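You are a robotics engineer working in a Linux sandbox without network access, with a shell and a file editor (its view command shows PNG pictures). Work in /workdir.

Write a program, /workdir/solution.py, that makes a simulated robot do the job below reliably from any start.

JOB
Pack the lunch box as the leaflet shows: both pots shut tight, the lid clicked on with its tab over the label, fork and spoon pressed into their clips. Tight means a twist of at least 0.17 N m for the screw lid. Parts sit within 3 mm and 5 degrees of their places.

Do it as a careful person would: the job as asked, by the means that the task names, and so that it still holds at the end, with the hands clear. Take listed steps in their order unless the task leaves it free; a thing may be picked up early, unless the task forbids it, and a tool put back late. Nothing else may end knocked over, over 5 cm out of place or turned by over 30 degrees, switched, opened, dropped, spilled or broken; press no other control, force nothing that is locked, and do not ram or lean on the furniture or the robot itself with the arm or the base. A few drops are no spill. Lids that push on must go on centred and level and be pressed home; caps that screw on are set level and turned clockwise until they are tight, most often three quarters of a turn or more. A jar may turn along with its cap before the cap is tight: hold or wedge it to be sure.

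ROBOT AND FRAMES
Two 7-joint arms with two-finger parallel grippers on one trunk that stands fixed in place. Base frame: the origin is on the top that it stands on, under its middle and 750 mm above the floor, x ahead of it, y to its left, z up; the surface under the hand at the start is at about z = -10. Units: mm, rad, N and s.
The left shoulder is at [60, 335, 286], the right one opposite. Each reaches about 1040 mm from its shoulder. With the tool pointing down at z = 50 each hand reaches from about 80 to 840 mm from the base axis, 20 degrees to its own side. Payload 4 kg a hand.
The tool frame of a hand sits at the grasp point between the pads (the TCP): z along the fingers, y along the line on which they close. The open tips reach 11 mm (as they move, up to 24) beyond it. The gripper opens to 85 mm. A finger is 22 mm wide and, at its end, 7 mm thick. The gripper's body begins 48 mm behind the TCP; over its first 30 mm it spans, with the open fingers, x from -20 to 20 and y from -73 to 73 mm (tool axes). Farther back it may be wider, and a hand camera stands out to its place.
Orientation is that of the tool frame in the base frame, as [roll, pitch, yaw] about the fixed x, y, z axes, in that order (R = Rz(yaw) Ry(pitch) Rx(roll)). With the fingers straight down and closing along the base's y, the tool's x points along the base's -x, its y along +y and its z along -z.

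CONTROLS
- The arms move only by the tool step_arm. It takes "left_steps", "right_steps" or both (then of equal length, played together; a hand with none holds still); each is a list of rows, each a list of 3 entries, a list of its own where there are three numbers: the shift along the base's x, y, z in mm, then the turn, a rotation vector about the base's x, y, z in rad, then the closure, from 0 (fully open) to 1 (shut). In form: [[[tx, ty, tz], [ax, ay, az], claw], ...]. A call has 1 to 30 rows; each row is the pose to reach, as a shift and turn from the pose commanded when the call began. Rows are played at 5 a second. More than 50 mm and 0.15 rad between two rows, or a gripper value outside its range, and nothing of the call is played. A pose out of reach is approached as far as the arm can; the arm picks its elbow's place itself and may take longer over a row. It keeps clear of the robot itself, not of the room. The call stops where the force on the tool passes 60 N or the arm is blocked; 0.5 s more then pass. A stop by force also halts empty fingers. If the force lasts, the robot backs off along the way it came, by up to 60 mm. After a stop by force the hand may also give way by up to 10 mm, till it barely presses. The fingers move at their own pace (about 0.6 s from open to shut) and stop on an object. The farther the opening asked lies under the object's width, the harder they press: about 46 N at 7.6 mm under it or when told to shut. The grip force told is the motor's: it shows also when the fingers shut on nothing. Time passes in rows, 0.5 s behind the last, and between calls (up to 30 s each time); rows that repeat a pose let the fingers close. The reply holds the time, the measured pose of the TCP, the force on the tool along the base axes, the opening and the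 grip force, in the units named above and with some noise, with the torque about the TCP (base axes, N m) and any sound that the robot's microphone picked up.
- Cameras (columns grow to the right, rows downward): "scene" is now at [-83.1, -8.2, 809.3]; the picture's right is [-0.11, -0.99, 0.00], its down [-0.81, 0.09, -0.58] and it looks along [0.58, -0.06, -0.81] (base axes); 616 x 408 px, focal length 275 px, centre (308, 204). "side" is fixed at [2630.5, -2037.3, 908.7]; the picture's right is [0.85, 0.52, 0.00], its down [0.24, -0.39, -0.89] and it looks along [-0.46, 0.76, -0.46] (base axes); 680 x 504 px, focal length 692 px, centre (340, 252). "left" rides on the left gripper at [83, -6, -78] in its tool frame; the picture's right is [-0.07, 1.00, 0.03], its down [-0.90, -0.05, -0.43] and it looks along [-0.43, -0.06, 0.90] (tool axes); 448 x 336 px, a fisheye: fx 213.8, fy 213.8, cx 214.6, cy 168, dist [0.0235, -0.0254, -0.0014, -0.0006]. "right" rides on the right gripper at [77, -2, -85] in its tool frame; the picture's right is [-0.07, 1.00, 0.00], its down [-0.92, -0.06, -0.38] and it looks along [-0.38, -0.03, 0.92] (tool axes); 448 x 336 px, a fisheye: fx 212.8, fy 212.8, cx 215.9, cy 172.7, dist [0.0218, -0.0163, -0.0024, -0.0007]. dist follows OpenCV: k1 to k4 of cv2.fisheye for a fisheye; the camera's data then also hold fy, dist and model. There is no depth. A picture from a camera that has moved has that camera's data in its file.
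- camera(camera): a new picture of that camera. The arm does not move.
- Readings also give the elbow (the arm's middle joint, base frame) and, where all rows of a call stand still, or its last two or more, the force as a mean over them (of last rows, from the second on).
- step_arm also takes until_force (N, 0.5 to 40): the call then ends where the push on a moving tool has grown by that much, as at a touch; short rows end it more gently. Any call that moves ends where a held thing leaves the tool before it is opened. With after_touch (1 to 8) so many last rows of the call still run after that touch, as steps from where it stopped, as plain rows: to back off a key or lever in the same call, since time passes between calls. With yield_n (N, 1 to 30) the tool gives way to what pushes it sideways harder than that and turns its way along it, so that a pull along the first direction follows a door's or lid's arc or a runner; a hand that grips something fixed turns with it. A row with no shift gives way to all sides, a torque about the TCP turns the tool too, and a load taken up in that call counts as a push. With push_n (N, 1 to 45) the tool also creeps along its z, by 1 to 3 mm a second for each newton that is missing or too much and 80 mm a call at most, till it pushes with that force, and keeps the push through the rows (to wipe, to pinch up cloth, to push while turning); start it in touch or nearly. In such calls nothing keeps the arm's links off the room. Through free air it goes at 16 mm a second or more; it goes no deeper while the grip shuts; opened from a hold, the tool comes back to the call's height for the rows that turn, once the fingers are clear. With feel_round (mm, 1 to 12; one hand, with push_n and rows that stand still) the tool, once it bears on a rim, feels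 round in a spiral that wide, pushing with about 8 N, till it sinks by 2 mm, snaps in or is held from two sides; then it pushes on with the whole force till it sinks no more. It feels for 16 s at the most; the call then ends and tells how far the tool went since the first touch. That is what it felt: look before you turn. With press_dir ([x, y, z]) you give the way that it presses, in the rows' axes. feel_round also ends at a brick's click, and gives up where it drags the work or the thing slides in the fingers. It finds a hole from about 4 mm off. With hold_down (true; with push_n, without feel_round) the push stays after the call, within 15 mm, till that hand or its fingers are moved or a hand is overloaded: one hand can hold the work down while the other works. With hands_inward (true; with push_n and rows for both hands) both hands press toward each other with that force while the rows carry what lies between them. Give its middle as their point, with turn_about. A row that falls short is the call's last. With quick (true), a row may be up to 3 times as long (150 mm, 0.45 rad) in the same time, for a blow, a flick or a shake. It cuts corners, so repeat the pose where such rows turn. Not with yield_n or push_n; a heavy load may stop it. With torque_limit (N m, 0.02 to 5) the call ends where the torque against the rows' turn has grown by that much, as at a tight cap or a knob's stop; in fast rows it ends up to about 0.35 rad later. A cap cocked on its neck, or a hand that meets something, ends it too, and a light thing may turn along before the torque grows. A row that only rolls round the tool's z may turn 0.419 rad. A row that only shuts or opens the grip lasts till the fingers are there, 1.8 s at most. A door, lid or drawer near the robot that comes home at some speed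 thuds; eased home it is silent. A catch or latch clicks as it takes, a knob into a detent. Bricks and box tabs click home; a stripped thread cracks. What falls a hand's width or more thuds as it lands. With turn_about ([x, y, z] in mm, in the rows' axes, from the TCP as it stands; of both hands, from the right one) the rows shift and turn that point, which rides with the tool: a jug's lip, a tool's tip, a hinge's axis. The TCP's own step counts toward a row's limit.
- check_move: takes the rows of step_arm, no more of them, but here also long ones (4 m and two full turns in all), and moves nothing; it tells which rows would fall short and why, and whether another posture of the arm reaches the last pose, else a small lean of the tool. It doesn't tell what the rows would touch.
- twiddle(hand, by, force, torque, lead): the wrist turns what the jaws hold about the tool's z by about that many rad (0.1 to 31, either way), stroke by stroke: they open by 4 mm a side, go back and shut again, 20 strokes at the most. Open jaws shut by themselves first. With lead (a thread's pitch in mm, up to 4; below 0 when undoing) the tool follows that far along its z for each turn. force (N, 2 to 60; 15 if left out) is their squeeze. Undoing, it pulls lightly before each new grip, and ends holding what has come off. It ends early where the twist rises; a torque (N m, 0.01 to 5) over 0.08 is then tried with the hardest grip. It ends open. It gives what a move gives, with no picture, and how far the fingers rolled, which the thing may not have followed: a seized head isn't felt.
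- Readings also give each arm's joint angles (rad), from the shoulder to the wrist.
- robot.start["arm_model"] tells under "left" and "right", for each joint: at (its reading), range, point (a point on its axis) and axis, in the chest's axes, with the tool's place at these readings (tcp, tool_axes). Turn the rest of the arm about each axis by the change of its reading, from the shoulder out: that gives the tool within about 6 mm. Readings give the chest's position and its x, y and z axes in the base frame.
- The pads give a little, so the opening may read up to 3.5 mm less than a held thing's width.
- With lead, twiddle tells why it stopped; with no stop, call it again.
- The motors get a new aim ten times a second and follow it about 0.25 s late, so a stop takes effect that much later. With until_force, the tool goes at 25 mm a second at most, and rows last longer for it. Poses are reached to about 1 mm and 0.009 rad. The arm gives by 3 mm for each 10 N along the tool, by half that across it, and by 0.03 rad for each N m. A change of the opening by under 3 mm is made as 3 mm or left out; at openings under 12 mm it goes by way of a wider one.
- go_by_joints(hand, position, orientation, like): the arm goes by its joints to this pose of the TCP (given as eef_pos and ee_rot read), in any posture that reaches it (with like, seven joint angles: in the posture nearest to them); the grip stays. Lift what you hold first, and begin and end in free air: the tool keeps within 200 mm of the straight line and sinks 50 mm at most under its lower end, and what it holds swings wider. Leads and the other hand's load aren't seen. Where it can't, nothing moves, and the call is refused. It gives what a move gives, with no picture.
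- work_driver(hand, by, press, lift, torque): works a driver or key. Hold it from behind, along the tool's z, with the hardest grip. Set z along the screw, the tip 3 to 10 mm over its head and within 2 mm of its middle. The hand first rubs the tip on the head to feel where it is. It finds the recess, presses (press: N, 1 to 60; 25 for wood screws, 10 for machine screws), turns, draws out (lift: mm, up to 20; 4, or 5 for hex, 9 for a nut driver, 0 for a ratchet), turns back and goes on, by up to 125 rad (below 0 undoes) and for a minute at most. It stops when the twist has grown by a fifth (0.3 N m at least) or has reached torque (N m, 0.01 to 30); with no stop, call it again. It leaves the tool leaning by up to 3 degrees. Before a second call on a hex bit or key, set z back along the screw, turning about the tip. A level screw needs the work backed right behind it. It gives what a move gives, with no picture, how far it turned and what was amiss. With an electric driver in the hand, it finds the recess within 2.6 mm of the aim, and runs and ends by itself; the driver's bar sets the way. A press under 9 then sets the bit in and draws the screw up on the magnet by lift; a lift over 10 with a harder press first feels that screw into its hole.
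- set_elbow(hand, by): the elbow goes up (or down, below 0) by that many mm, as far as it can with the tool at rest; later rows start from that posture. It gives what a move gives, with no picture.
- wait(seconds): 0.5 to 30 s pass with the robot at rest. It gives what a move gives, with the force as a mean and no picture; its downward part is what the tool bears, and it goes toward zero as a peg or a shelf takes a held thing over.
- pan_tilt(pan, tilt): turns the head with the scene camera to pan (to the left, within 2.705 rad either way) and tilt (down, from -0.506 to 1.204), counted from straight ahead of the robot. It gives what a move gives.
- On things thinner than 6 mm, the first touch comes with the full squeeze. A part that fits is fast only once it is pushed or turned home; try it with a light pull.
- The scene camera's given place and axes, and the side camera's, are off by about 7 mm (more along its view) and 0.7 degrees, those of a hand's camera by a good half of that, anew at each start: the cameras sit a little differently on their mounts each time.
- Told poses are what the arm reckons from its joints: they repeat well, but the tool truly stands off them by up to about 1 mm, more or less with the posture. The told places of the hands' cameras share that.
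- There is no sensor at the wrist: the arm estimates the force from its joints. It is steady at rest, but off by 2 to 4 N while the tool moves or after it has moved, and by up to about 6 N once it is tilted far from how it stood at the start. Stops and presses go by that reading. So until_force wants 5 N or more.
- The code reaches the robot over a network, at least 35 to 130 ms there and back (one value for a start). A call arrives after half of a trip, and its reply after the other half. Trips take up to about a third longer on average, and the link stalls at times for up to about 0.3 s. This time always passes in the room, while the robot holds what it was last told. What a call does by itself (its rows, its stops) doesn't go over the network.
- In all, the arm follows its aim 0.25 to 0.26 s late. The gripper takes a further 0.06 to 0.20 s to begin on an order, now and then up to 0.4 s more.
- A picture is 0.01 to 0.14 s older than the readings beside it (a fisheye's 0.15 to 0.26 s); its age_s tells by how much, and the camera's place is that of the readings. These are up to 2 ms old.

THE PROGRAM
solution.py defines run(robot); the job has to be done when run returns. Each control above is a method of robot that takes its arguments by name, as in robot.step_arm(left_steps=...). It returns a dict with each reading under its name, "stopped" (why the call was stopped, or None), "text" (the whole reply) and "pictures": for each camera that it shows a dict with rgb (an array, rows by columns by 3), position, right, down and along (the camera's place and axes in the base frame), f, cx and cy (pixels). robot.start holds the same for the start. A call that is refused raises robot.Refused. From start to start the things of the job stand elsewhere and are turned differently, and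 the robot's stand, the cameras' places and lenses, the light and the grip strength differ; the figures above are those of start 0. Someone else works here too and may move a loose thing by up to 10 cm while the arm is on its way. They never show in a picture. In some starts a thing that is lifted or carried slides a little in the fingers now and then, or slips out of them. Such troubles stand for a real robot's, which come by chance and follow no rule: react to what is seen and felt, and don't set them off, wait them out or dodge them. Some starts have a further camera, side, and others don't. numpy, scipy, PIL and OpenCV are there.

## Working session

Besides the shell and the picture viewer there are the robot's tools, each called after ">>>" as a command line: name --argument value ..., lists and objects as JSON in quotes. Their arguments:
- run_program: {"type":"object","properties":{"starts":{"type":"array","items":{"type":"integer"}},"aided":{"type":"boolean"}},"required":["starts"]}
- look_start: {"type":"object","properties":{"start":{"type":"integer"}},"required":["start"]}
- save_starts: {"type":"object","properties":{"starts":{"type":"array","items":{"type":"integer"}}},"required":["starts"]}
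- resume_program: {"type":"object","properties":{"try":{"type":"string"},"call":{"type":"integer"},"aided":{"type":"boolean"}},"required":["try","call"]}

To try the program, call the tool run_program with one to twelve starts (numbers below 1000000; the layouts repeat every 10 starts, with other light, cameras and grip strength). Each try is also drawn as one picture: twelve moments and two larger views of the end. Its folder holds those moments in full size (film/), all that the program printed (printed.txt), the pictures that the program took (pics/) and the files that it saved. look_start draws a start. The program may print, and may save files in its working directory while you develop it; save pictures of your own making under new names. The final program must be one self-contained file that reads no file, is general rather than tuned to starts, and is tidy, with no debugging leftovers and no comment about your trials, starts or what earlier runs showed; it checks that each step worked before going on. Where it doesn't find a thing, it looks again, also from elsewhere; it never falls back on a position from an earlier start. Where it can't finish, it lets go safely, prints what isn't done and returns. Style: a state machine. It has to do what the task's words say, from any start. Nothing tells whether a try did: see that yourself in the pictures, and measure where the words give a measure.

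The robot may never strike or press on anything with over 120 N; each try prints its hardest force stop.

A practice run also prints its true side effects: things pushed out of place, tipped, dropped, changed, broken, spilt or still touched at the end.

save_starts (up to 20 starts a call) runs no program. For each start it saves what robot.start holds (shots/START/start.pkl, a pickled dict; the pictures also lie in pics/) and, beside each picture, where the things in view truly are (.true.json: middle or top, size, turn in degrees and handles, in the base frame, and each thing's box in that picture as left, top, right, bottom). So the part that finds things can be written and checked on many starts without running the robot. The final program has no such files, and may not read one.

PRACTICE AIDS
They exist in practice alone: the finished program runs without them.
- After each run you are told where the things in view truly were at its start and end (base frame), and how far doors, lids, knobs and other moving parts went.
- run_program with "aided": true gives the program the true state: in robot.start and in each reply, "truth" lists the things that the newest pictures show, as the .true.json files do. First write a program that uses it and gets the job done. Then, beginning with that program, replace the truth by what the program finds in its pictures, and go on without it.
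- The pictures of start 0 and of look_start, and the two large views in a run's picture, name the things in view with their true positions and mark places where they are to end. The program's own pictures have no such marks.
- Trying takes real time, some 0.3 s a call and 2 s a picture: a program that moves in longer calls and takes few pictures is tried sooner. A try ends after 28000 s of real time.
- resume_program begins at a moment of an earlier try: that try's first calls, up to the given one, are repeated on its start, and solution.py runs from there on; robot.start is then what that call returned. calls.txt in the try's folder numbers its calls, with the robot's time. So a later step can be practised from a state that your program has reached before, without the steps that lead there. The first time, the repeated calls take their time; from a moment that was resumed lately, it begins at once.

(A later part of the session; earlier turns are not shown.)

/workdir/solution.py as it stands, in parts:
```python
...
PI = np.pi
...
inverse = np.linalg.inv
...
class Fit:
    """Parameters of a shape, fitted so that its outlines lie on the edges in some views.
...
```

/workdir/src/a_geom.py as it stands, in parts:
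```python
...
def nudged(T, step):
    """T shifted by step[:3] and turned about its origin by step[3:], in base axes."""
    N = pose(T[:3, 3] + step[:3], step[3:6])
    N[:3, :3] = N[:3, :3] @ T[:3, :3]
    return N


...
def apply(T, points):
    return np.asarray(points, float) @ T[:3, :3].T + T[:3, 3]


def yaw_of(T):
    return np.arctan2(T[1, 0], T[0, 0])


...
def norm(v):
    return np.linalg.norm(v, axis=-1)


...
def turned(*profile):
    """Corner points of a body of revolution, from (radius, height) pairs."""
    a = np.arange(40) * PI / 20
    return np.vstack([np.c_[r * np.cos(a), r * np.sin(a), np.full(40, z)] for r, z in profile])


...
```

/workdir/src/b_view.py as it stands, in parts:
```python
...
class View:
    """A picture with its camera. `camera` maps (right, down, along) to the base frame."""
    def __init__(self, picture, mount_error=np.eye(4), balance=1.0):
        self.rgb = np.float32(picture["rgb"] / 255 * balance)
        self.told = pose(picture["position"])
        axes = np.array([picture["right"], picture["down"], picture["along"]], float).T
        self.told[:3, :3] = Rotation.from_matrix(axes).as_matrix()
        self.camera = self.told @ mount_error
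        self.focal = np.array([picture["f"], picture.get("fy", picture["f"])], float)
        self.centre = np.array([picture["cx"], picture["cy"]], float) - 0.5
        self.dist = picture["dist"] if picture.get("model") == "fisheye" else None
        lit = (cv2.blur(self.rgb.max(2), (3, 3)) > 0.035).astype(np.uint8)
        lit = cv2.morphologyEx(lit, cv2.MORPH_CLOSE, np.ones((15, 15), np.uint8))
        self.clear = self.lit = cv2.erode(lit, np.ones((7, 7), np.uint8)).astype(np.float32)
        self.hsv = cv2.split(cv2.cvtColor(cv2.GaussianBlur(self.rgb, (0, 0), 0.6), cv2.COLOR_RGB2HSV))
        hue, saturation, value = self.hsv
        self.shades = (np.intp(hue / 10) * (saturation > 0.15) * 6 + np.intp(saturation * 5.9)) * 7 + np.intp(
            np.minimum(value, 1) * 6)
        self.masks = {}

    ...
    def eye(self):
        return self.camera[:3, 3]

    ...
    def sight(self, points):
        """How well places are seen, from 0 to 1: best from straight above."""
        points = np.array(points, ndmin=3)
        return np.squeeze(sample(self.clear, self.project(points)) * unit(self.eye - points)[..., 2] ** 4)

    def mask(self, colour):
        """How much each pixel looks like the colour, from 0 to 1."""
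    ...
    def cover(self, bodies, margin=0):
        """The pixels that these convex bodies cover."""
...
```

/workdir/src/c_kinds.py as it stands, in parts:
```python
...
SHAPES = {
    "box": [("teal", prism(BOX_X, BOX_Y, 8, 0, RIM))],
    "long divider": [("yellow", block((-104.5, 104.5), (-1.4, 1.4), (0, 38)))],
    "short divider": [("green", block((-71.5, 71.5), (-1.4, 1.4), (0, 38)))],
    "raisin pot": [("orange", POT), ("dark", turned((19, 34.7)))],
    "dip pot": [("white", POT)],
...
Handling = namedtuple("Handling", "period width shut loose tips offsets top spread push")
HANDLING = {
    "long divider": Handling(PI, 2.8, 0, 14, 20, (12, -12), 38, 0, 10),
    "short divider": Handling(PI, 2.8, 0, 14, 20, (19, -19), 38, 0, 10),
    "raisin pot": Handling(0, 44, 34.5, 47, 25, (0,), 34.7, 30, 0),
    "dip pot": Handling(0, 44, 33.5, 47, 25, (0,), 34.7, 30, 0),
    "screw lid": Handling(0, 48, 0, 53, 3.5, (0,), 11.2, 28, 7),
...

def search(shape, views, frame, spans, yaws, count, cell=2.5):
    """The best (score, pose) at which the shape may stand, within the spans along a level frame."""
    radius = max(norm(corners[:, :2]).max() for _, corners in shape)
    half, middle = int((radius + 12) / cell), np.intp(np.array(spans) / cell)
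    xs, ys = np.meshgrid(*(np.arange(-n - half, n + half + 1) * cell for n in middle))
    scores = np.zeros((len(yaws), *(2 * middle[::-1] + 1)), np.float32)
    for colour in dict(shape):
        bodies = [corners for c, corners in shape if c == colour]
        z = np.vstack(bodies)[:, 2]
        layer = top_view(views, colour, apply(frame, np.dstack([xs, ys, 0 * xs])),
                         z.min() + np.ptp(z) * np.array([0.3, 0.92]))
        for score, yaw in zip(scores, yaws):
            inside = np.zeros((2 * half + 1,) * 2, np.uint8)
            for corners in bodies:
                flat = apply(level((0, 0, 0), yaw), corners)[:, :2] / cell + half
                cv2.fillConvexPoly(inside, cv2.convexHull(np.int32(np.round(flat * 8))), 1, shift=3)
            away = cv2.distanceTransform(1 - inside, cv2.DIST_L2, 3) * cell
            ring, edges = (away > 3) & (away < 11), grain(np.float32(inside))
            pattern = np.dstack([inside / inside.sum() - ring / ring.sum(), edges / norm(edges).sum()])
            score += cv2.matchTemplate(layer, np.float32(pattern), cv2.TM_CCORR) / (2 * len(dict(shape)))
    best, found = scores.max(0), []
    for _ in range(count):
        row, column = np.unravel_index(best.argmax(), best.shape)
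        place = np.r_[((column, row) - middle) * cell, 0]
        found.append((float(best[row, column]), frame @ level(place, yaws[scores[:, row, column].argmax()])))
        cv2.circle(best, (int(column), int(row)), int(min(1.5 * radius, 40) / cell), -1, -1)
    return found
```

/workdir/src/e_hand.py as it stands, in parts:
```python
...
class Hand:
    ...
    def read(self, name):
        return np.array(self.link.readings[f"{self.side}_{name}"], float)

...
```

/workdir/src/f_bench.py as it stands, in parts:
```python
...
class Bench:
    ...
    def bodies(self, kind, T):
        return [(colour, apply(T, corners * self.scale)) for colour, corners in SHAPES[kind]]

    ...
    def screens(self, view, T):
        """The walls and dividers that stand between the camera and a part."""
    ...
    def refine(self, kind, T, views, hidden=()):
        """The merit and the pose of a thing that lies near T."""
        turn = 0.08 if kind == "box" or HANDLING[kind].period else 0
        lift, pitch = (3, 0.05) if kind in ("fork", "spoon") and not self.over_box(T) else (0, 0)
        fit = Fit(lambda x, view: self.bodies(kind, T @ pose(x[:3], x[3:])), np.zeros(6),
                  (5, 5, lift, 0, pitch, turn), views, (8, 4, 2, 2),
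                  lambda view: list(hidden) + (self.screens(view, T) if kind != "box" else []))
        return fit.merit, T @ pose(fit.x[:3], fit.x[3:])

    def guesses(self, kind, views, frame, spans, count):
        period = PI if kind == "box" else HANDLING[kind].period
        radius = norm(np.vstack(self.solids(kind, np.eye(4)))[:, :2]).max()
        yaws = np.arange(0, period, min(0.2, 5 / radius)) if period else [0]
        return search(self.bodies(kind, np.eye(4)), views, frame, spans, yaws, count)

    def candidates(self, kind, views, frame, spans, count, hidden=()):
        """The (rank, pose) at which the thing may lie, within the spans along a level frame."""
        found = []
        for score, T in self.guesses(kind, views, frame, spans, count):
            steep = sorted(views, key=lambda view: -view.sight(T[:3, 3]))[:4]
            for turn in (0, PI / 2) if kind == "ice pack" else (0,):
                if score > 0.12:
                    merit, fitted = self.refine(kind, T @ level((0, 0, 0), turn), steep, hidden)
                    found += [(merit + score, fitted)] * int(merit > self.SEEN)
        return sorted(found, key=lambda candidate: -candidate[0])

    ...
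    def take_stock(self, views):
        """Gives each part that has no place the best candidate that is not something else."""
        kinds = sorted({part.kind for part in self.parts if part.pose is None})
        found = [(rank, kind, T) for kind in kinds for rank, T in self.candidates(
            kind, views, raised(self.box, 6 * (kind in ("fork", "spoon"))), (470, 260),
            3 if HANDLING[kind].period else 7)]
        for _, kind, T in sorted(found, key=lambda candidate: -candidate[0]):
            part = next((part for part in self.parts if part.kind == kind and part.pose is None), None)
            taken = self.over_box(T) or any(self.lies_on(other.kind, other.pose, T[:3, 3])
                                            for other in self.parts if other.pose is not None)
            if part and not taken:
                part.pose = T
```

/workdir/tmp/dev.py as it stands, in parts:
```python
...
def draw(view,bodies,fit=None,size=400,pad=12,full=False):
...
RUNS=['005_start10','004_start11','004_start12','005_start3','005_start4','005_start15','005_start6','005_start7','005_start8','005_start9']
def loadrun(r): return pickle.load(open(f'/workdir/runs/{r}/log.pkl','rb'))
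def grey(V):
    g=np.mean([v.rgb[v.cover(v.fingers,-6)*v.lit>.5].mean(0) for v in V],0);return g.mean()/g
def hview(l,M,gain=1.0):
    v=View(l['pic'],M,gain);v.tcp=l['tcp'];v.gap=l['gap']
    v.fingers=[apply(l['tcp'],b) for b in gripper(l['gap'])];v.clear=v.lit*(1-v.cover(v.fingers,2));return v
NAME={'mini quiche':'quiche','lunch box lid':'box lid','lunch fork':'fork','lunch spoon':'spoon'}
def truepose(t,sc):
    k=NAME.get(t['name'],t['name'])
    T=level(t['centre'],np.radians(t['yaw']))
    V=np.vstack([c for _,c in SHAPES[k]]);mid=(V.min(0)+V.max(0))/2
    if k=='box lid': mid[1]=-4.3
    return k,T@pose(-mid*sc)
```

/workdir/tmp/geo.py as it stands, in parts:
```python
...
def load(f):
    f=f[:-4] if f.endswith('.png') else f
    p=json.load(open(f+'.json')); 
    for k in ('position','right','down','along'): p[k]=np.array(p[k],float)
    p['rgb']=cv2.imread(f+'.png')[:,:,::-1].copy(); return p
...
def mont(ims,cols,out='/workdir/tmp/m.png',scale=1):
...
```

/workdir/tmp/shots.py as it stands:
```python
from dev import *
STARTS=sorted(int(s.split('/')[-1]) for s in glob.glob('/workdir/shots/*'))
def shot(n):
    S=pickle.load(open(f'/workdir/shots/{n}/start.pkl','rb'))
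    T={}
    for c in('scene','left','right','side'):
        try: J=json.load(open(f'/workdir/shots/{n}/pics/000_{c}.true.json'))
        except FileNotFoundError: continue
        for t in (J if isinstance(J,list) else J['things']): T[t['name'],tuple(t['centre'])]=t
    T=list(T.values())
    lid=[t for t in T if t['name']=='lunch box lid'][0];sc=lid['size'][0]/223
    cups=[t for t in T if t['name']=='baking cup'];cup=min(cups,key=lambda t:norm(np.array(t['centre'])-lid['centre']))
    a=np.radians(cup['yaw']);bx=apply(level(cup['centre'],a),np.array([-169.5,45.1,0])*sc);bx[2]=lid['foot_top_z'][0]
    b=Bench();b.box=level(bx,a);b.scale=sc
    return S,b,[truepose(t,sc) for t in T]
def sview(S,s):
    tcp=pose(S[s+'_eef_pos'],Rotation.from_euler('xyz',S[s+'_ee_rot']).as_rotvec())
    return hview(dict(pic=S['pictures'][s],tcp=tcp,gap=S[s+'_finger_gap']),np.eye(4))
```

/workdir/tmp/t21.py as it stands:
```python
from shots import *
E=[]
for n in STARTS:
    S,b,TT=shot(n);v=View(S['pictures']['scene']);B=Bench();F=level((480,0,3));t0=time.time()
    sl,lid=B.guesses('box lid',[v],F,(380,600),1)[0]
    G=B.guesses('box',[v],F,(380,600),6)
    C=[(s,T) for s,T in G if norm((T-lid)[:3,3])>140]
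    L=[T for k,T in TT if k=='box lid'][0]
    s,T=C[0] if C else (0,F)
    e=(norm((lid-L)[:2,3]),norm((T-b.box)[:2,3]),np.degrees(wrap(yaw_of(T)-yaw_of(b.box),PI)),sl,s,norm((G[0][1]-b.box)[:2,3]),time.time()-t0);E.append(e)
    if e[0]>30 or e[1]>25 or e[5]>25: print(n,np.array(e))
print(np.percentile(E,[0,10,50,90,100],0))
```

View /workdir/tmp/m.png

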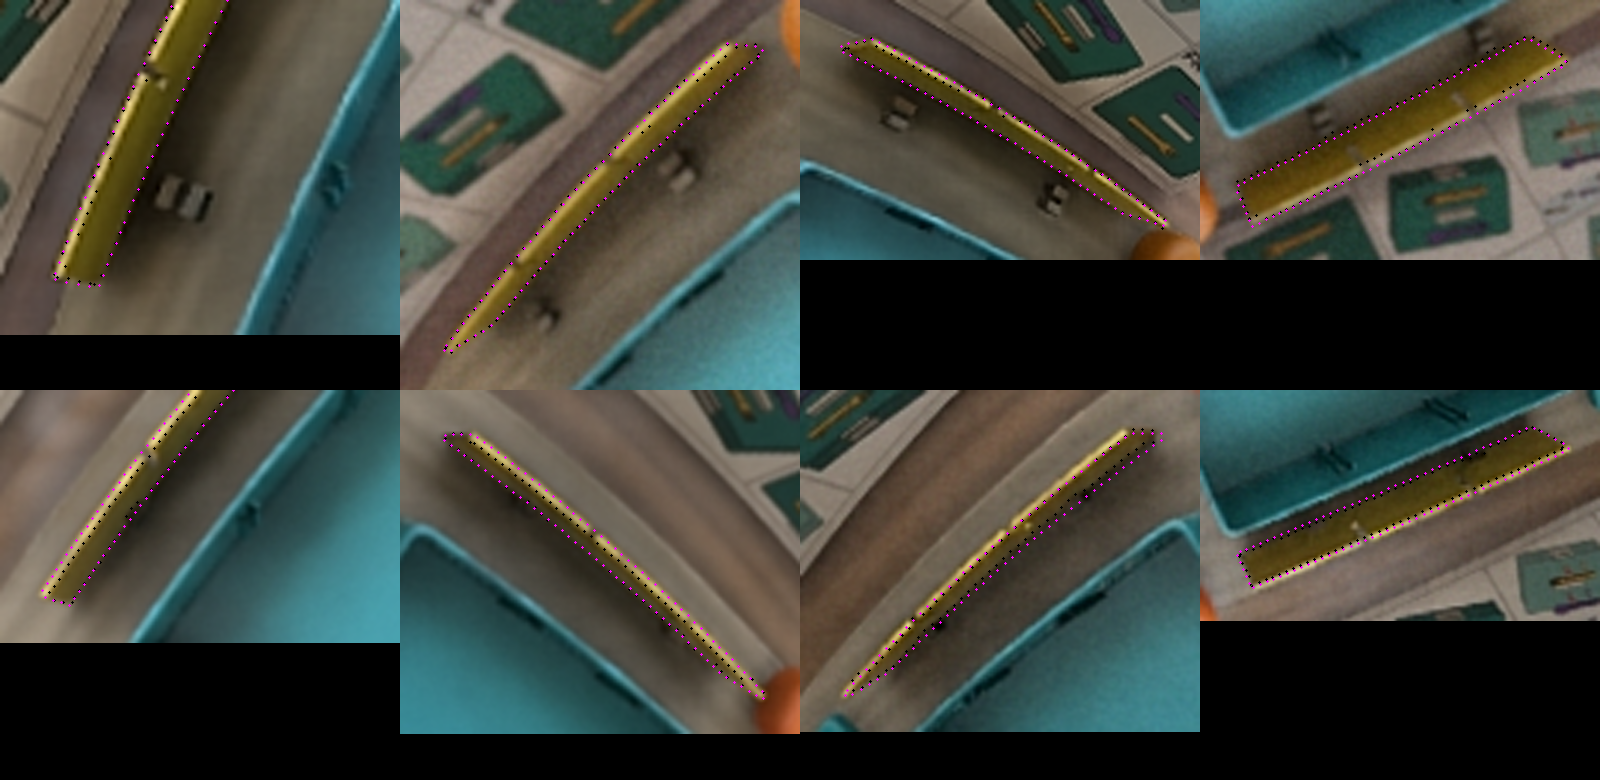

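```bash
cd /workdir/tmp; sleep 20; cat /tmp/bash_jobs.1000/1668c5ffaaa5/stdout | tail -n +25; kill -- -$(cat /tmp/bash_jobs.1000/1668c5ffaaa5/pid); cat > t22.py <<'E'
from dev import *
CAL=pickle.load(open('cal2.pkl','rb'));ims=[]
for r in (RUNS[1],):
    D=loadrun(r);b=Bench();b.box=D['box'];b.scale=D['scale'];V=[]
    for s in('left','right'):
        LL=[l for l in D['log'] if l['side']==s];g=grey([hview(LL[k],CAL[r,s]) for k in range(4)]);V+=[hview(LL[k],CAL[r,s],g) for k in range(4)]
    kind='long divider';P=[T for k,T in [truepose(t,b.scale) for t in D['truth']] if k==kind][0]
    for s,T in b.guesses(kind,V,b.box,(470,260),2):
      W=sorted(V, key=lambda view: -view.sight(T[:3, 3]))[:4]
      for R in ((8,),(8,4),(8,4,2,2),(8,6,4,2,2),(8,8,4,2,2)):
        fit = Fit(lambda x, view: b.bodies(kind, nudged(T,x)), np.zeros(6),(5,5,0,0,0,.08),W,R,lambda v:b.screens(v,T));print(s,(inverse(P)@T)[:2,3],yaw_of(inverse(P)@T),(inverse(P)@nudged(T,fit.x))[:2,3],yaw_of(inverse(P)@nudged(T,fit.x)),fit.merit)
      ims+=[draw(v,b.bodies(kind,nudged(T,fit.x)),fit,size=400) for v in W]
mont(ims,4)
E
python3 t22.py
```

```text
0.6588881015777588 [0.46 3.9 ] 3.141592653589793 [-0.11  1.73] 3.137091272394087 0.5325443786982249
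0.6588881015777588 [0.46 3.9 ] 3.141592653589793 [0.39 1.93] 3.137516729045286 0.46153846153846156
0.6588881015777588 [0.46 3.9 ] 3.141592653589793 [0.25 2.4 ] 3.1378249152799813 0.47041420118343197
0.6588881015777588 [0.46 3.9 ] 3.141592653589793 [0.2  2.54] 3.1347409019438413 0.4911242603550296
0.6588881015777588 [0.46 3.9 ] 3.141592653589793 [0.09 2.52] 3.1345629916828566 0.4911242603550296
0.5250875949859619 [42.96  3.9 ] 3.141592653589793 [40.2   1.08] -3.140819870109148 0.5502793296089385
0.5250875949859619 [42.96  3.9 ] 3.141592653589793 [36.59 -0.05] -3.1385698322875184 0.5126050420168067
0.5250875949859619 [42.96  3.9 ] 3.141592653589793 [37.86 -0.38] 3.141158188157476 0.6260623229461756
0.5250875949859619 [42.96  3.9 ] 3.141592653589793 [38.8  -0.39] 3.1411644086394483 0.6112676056338028
0.5250875949859619 [42.96  3.9 ] 3.141592653589793 [38.46 -0.41] 3.14063024897553 0.6384180790960452
```

```bash
cd /workdir/tmp; cat > bench_fit.py <<'E'
from dev import *
import dev,collections
CAL=pickle.load(open('cal2.pkl','rb'))
def load():
  C=[]
  for r in RUNS:
    D=loadrun(r);b=Bench();b.box=D['box'];b.scale=D['scale'];V=[];G={}
    for s in('left','right'):
        LL=[l for l in D['log'] if l['side']==s];G[s]=g=grey([hview(LL[k],CAL[r,s]) for k in range(4)]);V+=[hview(LL[k],CAL[r,s],g) for k in range(4)]
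    TT=[truepose(t,b.scale) for t in D['truth']];C=[]
    for l in D['log']:
        k=NAME.get(l['tag'],l['tag'])
        if k in SHAPES:
            P=min((P for kk,P in TT if kk==k),key=lambda P:norm((P-l['tcp'])[:2,3]))
            C.append((r,b,k,P,[hview(l,CAL[r,l['side']],G[l['side']])],k))
            if 'divider' in k: C.append((r,b,k,P,sorted(V,key=lambda v:-v.sight(P[:3,3]))[:4],k+' hi'))
    yield from C
def bench(n=3):
  R=collections.defaultdict(list);rng=np.random.default_rng(0);t=0;c=0
  for r,b,k,P,V,tag in load():
    m0,T0=b.refine(k,P,V)
    if m0<.25 : print('lost',r,tag,round(m0,2));continue
    for i in range(n):
        a=rng.uniform(0,7);T=nudged(T0,np.r_[3.5*np.cos(a),3.5*np.sin(a),0,0,0,rng.normal()*.015*bool(HANDLING[k].period)])
        t0=time.time();m,T=b.refine(k,T,V);t+=time.time()-t0;c+=len(V)
        R[tag].append((m0,norm((T0-P)[:2,3]),norm((T-T0)[:2,3]),m))
  for k in sorted(R):
    X=np.array(R[k]);print(f'{k:17s} merit',np.percentile(X[:,0],[0,50]),'err',np.percentile(X[:,1],[50,100]),'conv',np.percentile(X[:,2],[50,90,100]),'>0.7: %d/%d'%((X[:,2]>.7).sum(),len(X)))
  print('ms per view',1000*t/c)
if __name__=='__main__':
    mode=sys.argv[1]
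    if mode!='base':
        w=float(sys.argv[2])
        def likeness(self, colour, corners, clear):
            inside, rim, wide = (self.cover([corners], margin) * clear > 0.5 for margin in (-2, 2, 14))
            sh=self.shades//7 if mode=='hs' else self.shades
            own, other = (np.bincount(sh[area], minlength=37 * 42) / (area.sum() + 20) for area in (inside, wide & ~rim))
            return self.mask(colour) + w*np.float32(own / (own + other + 0.002))[sh], self.mask(colour)[inside]
        View.likeness=likeness
    bench()
E
(python3 bench_fit.py base > o1.txt; python3 bench_fit.py hsv 0 > o2.txt) & (python3 bench_fit.py hs 1 > o3.txt;python3 bench_fit.py hsv .4 > o4.txt); wait; tail -n 30 o1.txt o2.txt o3.txt o4.txt
```

```text
==> o1.txt <==
lost 005_start3 quiche 0.09
baking cup        merit [0.95 1.  ] err [0.65 1.31] conv [0.01 0.01 0.03] >0.7: 0/60
box lid           merit [0.64 0.84] err [1.08 1.75] conv [0.01 0.03 0.05] >0.7: 0/30
clementine        merit [0.64 0.92] err [0.66 1.32] conv [0.01 0.05 0.22] >0.7: 0/30
dip pot           merit [0.67 0.83] err [0.64 1.4 ] conv [0.01 0.02 6.97] >0.7: 2/30
fork              merit [0.98 1.  ] err [0.91 1.33] conv [0.01 0.03 0.05] >0.7: 0/30
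ice pack          merit [0.95 0.97] err [0.47 1.31] conv [0. 0. 0.] >0.7: 0/30
long divider      merit [0.97 1.  ] err [0.78 1.47] conv [0.05 0.18 0.72] >0.7: 1/30
long divider hi   merit [0.6  0.89] err [0.58 1.43] conv [0.07 1.08 2.83] >0.7: 4/30
quiche            merit [0.87 0.99] err [0.87 2.11] conv [0.01 0.02 0.06] >0.7: 0/57
raisin pot        merit [0.59 0.83] err [0.66 1.25] conv [0.01 0.01 0.03] >0.7: 0/30
screw lid         merit [0.76 0.89] err [0.97 1.71] conv [0.01 0.02 0.04] >0.7: 0/30
short divider     merit [0.93 0.99] err [0.91 1.9 ] conv [0.02 0.03 0.05] >0.7: 0/60
short divider hi  merit [0.88 0.98] err [0.85 1.54] conv [0.03 0.07 0.12] >0.7: 0/60
snap lid          merit [0.68 0.72] err [0.94 1.42] conv [0.01 0.03 0.03] >0.7: 0/30
spoon             merit [0.9  0.93] err [0.84 1.64] conv [0.02 0.04 0.05] >0.7: 0/30
ms per view 12.749740014936476

==> o2.txt <==
lost 005_start3 quiche 0.07
baking cup        merit [0.98 1.  ] err [0.65 1.31] conv [0.01 0.01 0.01] >0.7: 0/60
box lid           merit [0.62 0.83] err [1.1  1.75] conv [0.01 0.01 0.05] >0.7: 0/30
clementine        merit [0.63 0.89] err [0.67 1.38] conv [0.01 0.02 0.04] >0.7: 0/30
dip pot           merit [0.44 0.7 ] err [0.65 5.71] conv [0.01 0.03 2.13] >0.7: 1/30
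fork              merit [0.94 0.97] err [0.9  1.29] conv [0.01 0.05 0.06] >0.7: 0/30
ice pack          merit [0.88 0.96] err [0.48 1.32] conv [0. 0. 0.] >0.7: 0/30
long divider      merit [0.89 1.  ] err [0.78 1.61] conv [0.04 0.24 0.42] >0.7: 0/30
long divider hi   merit [0.57 0.84] err [0.75 1.45] conv [0.06 0.1  0.15] >0.7: 0/30
quiche            merit [0.81 0.97] err [0.7  1.87] conv [0.01 0.02 0.05] >0.7: 0/57
raisin pot        merit [0.49 0.65] err [0.9  1.66] conv [0.01 0.02 0.03] >0.7: 0/30
screw lid         merit [0.73 0.99] err [0.92 1.6 ] conv [0.01 0.03 0.04] >0.7: 0/30
short divider     merit [0.98 0.99] err [0.91 1.86] conv [0.02 0.03 0.04] >0.7: 0/60
short divider hi  merit [0.87 0.98] err [0.83 1.53] conv [0.03 0.06 0.14] >0.7: 0/60
snap lid          merit [0.7  0.75] err [0.93 1.42] conv [0.01 0.02 0.02] >0.7: 0/30
spoon             merit [0.88 0.92] err [0.9  1.42] conv [0.02 0.09 0.23] >0.7: 0/30
ms per view 12.849274502005628

==> o3.txt <==
lost 005_start3 quiche 0.06
baking cup        merit [0.95 1.  ] err [0.65 1.31] conv [0.01 0.01 0.04] >0.7: 0/60
box lid           merit [0.66 0.88] err [1.06 1.79] conv [0.01 0.02 0.03] >0.7: 0/30
clementine        merit [0.78 0.95] err [0.7  1.36] conv [0.01 0.03 0.05] >0.7: 0/30
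dip pot           merit [0.63 0.9 ] err [0.63 1.35] conv [0.01 0.01 0.1 ] >0.7: 0/30
fork              merit [0.98 0.99] err [0.89 1.3 ] conv [0.02 0.05 0.06] >0.7: 0/30
ice pack          merit [0.91 0.97] err [0.48 1.31] conv [0.   0.   0.01] >0.7: 0/30
long divider      merit [0.97 1.  ] err [0.78 1.61] conv [0.05 0.23 0.28] >0.7: 0/30
long divider hi   merit [0.82 0.9 ] err [0.75 1.41] conv [0.05 0.13 0.33] >0.7: 0/30
quiche            merit [0.87 0.99] err [0.66 1.87] conv [0.01 0.02 0.05] >0.7: 0/57
raisin pot        merit [0.62 0.81] err [0.67 1.26] conv [0.01 0.03 0.06] >0.7: 0/30
screw lid         merit [0.88 0.96] err [0.99 1.75] conv [0.01 0.02 0.03] >0.7: 0/30
short divider     merit [0.98 0.99] err [0.91 1.86] conv [0.02 0.03 0.05] >0.7: 0/60
short divider hi  merit [0.89 0.98] err [0.86 1.54] conv [0.03 0.07 0.15] >0.7: 0/60
snap lid          merit [0.71 0.74] err [0.92 1.41] conv [0.01 0.03 0.04] >0.7: 0/30
spoon             merit [0.91 0.93] err [0.84 1.65] conv [0.02 0.03 0.06] >0.7: 0/30
ms per view 13.313882239830537

==> o4.txt <==
lost 005_start3 quiche 0.07
baking cup        merit [0.96 1.  ] err [0.65 1.32] conv [0.01 0.01 0.02] >0.7: 0/60
box lid           merit [0.63 0.84] err [1.1  1.79] conv [0.01 0.01 0.03] >0.7: 0/30
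clementine        merit [0.66 0.93] err [0.69 1.35] conv [0.01 0.03 0.36] >0.7: 0/30
dip pot           merit [0.64 0.84] err [0.63 1.4 ] conv [0.01 0.01 5.12] >0.7: 1/30
fork              merit [0.97 0.99] err [0.91 1.32] conv [0.02 0.04 0.06] >0.7: 0/30
ice pack          merit [0.92 0.97] err [0.47 1.31] conv [0. 0. 0.] >0.7: 0/30
long divider      merit [0.98 1.  ] err [0.78 1.61] conv [0.05 0.24 0.3 ] >0.7: 0/30
long divider hi   merit [0.59 0.89] err [0.68 1.43] conv [0.04 0.1  0.19] >0.7: 0/30
quiche            merit [0.87 0.99] err [0.82 2.06] conv [0.01 0.03 0.09] >0.7: 0/57
raisin pot        merit [0.6  0.83] err [0.67 1.3 ] conv [0.01 0.04 0.08] >0.7: 0/30
screw lid         merit [0.93 0.97] err [0.96 1.69] conv [0.01 0.02 0.03] >0.7: 0/30
short divider     merit [0.96 0.99] err [0.91 1.87] conv [0.02 0.03 0.04] >0.7: 0/60
short divider hi  merit [0.88 0.98] err [0.87 1.56] conv [0.03 0.07 0.15] >0.7: 0/60
snap lid          merit [0.69 0.73] err [0.95 1.43] conv [0.01 0.03 0.05] >0.7: 0/30
spoon             merit [0.9  0.93] err [0.85 1.66] conv [0.02 0.05 1.1 ] >0.7: 1/30
ms per view 12.61117751737934
```

```bash
cd /workdir && python3 - <<'E'
p='/workdir/src/b_view.py';s=open(p).read()
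s=s.replace('''        hue, saturation, value = self.hsv
        self.shades = (np.intp(hue / 10) * (saturation > 0.15) * 6 + np.intp(saturation * 5.9)) * 7 + np.intp(
            np.minimum(value, 1) * 6)
''','''        hue, saturation, _ = self.hsv
        self.shades = np.intp(hue / 10) * (saturation > 0.15) * 6 + np.intp(saturation * 5.9)
''').replace("minlength=37 * 42","minlength=37 * 6")
open(p,'w').write(s)
p='/workdir/src/c_kinds.py';s=open(p).read()
s=s.replace('''def search(shape, views, frame, spans, yaws, count, cell=2.5):''','''def search(shape, period, views, frame, spans, count):''')
s=s.replace('''    half, middle = int(''','''    cell = 5.0 if radius > 120 else 2.5
    yaws = np.arange(0, period, 1.6 * cell / radius) if period else [0]
    half, middle = int(''').replace("int((radius + 12) / cell)","int(radius / cell) + 5").replace("(away > 3) & (away < 11)","(away > 1.2) & (away < 4.4)").replace("cv2.DIST_L2, 3) * cell","cv2.DIST_L2, 3)")
s=s.replace("int(min(1.5 * radius, 40) / cell)","15")
open(p,'w').write(s)
p='/workdir/src/f_bench.py';s=open(p).read()
a=s.index("    def guesses(");b=s.index("    def candidates(")
s=s[:a]+'''    def guesses(self, kind, views, frame, spans, count):
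        return search(self.bodies(kind, np.eye(4)), HANDLING[kind].period, views, frame, spans, count)

'''+s[b:]
s=s.replace('''period = PI if kind == "box" else HANDLING[kind].period''','period = HANDLING[kind].period').replace('''if kind == "box" or HANDLING''','if HANDLING')
open(p,'w').write(s)
p='/workdir/src/c_kinds.py';s=open(p).read()
s=s.replace('''HANDLING = {\n''','''HANDLING = {\n    "box": Handling(PI, 0, 0, 0, 0, (), None, 0, 0),\n''')
open(p,'w').write(s)
E
cd tmp; cat > t23.py <<'E'
from dev import *
CAL=pickle.load(open('cal2.pkl','rb'));X={}
for r in RUNS:
    D=loadrun(r);b=Bench();b.box=D['box'];b.scale=D['scale'];s='left'
    LL=[l for l in D['log'] if l['side']==s];g=grey([hview(LL[k],CAL[r,s]) for k in range(4)])
    V=[hview(l,CAL[r,s],g) for l in LL if l['tag'] not in('leaf','finger','low')]
    for k,P in [truepose(t,b.scale) for t in D['truth']]:
        if k not in('snap lid','screw lid','baking cup'):continue
        W=sorted(V,key=lambda v:-v.sight(P[:3,3]))[:9];c=SHAPES[k][0][0]
        f=Fit(lambda x,v:[(c,apply(nudged(P,np.r_[x[:2],0,0,0,0]),turned((x[2],0),(x[3],x[4]))*b.scale))],[0,0,24,24,11] if 'lid' in k else [0,0,19.5,26.6,21],[3,3,2,2,3],W,(6,3,2,2))
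        X.setdefault(k,[]).append([*f.x[2:],f.merit])
for k in X: print(k,np.median(X[k],0),np.std(X[k],0))
E
python3 t23.py & timeout 500 python3 t21.py; wait
```

```text
baking cup [20.21 26.75 20.55  0.88] [1.43 0.12 0.4  0.05]
snap lid [23.2  24.05 10.2   0.89] [0.86 0.13 0.55 0.05]
screw lid [23.9  24.04 10.48  0.95] [0.23 0.14 0.66 0.03]
3 [  7.51   4.31   0.45   0.5    0.67 274.53   1.94]
10 [34.58 28.78 -0.55  0.36  0.73 28.78  1.95]
113 [28.72 29.24  0.45  0.44  0.75 29.24  2.04]
[[  1.46   0.59  -3.15   0.35   0.67   0.59   1.87]
 [  3.77   3.38  -2.52   0.39   0.72   3.38   1.92]
 [ 10.97  11.18  -0.96   0.45   0.75  11.29   1.97]
 [ 21.17  18.92   1.17   0.51   0.8   18.99   2.04]
 [ 34.58  29.24   2.39   0.56   0.84 274.53   2.08]]
```

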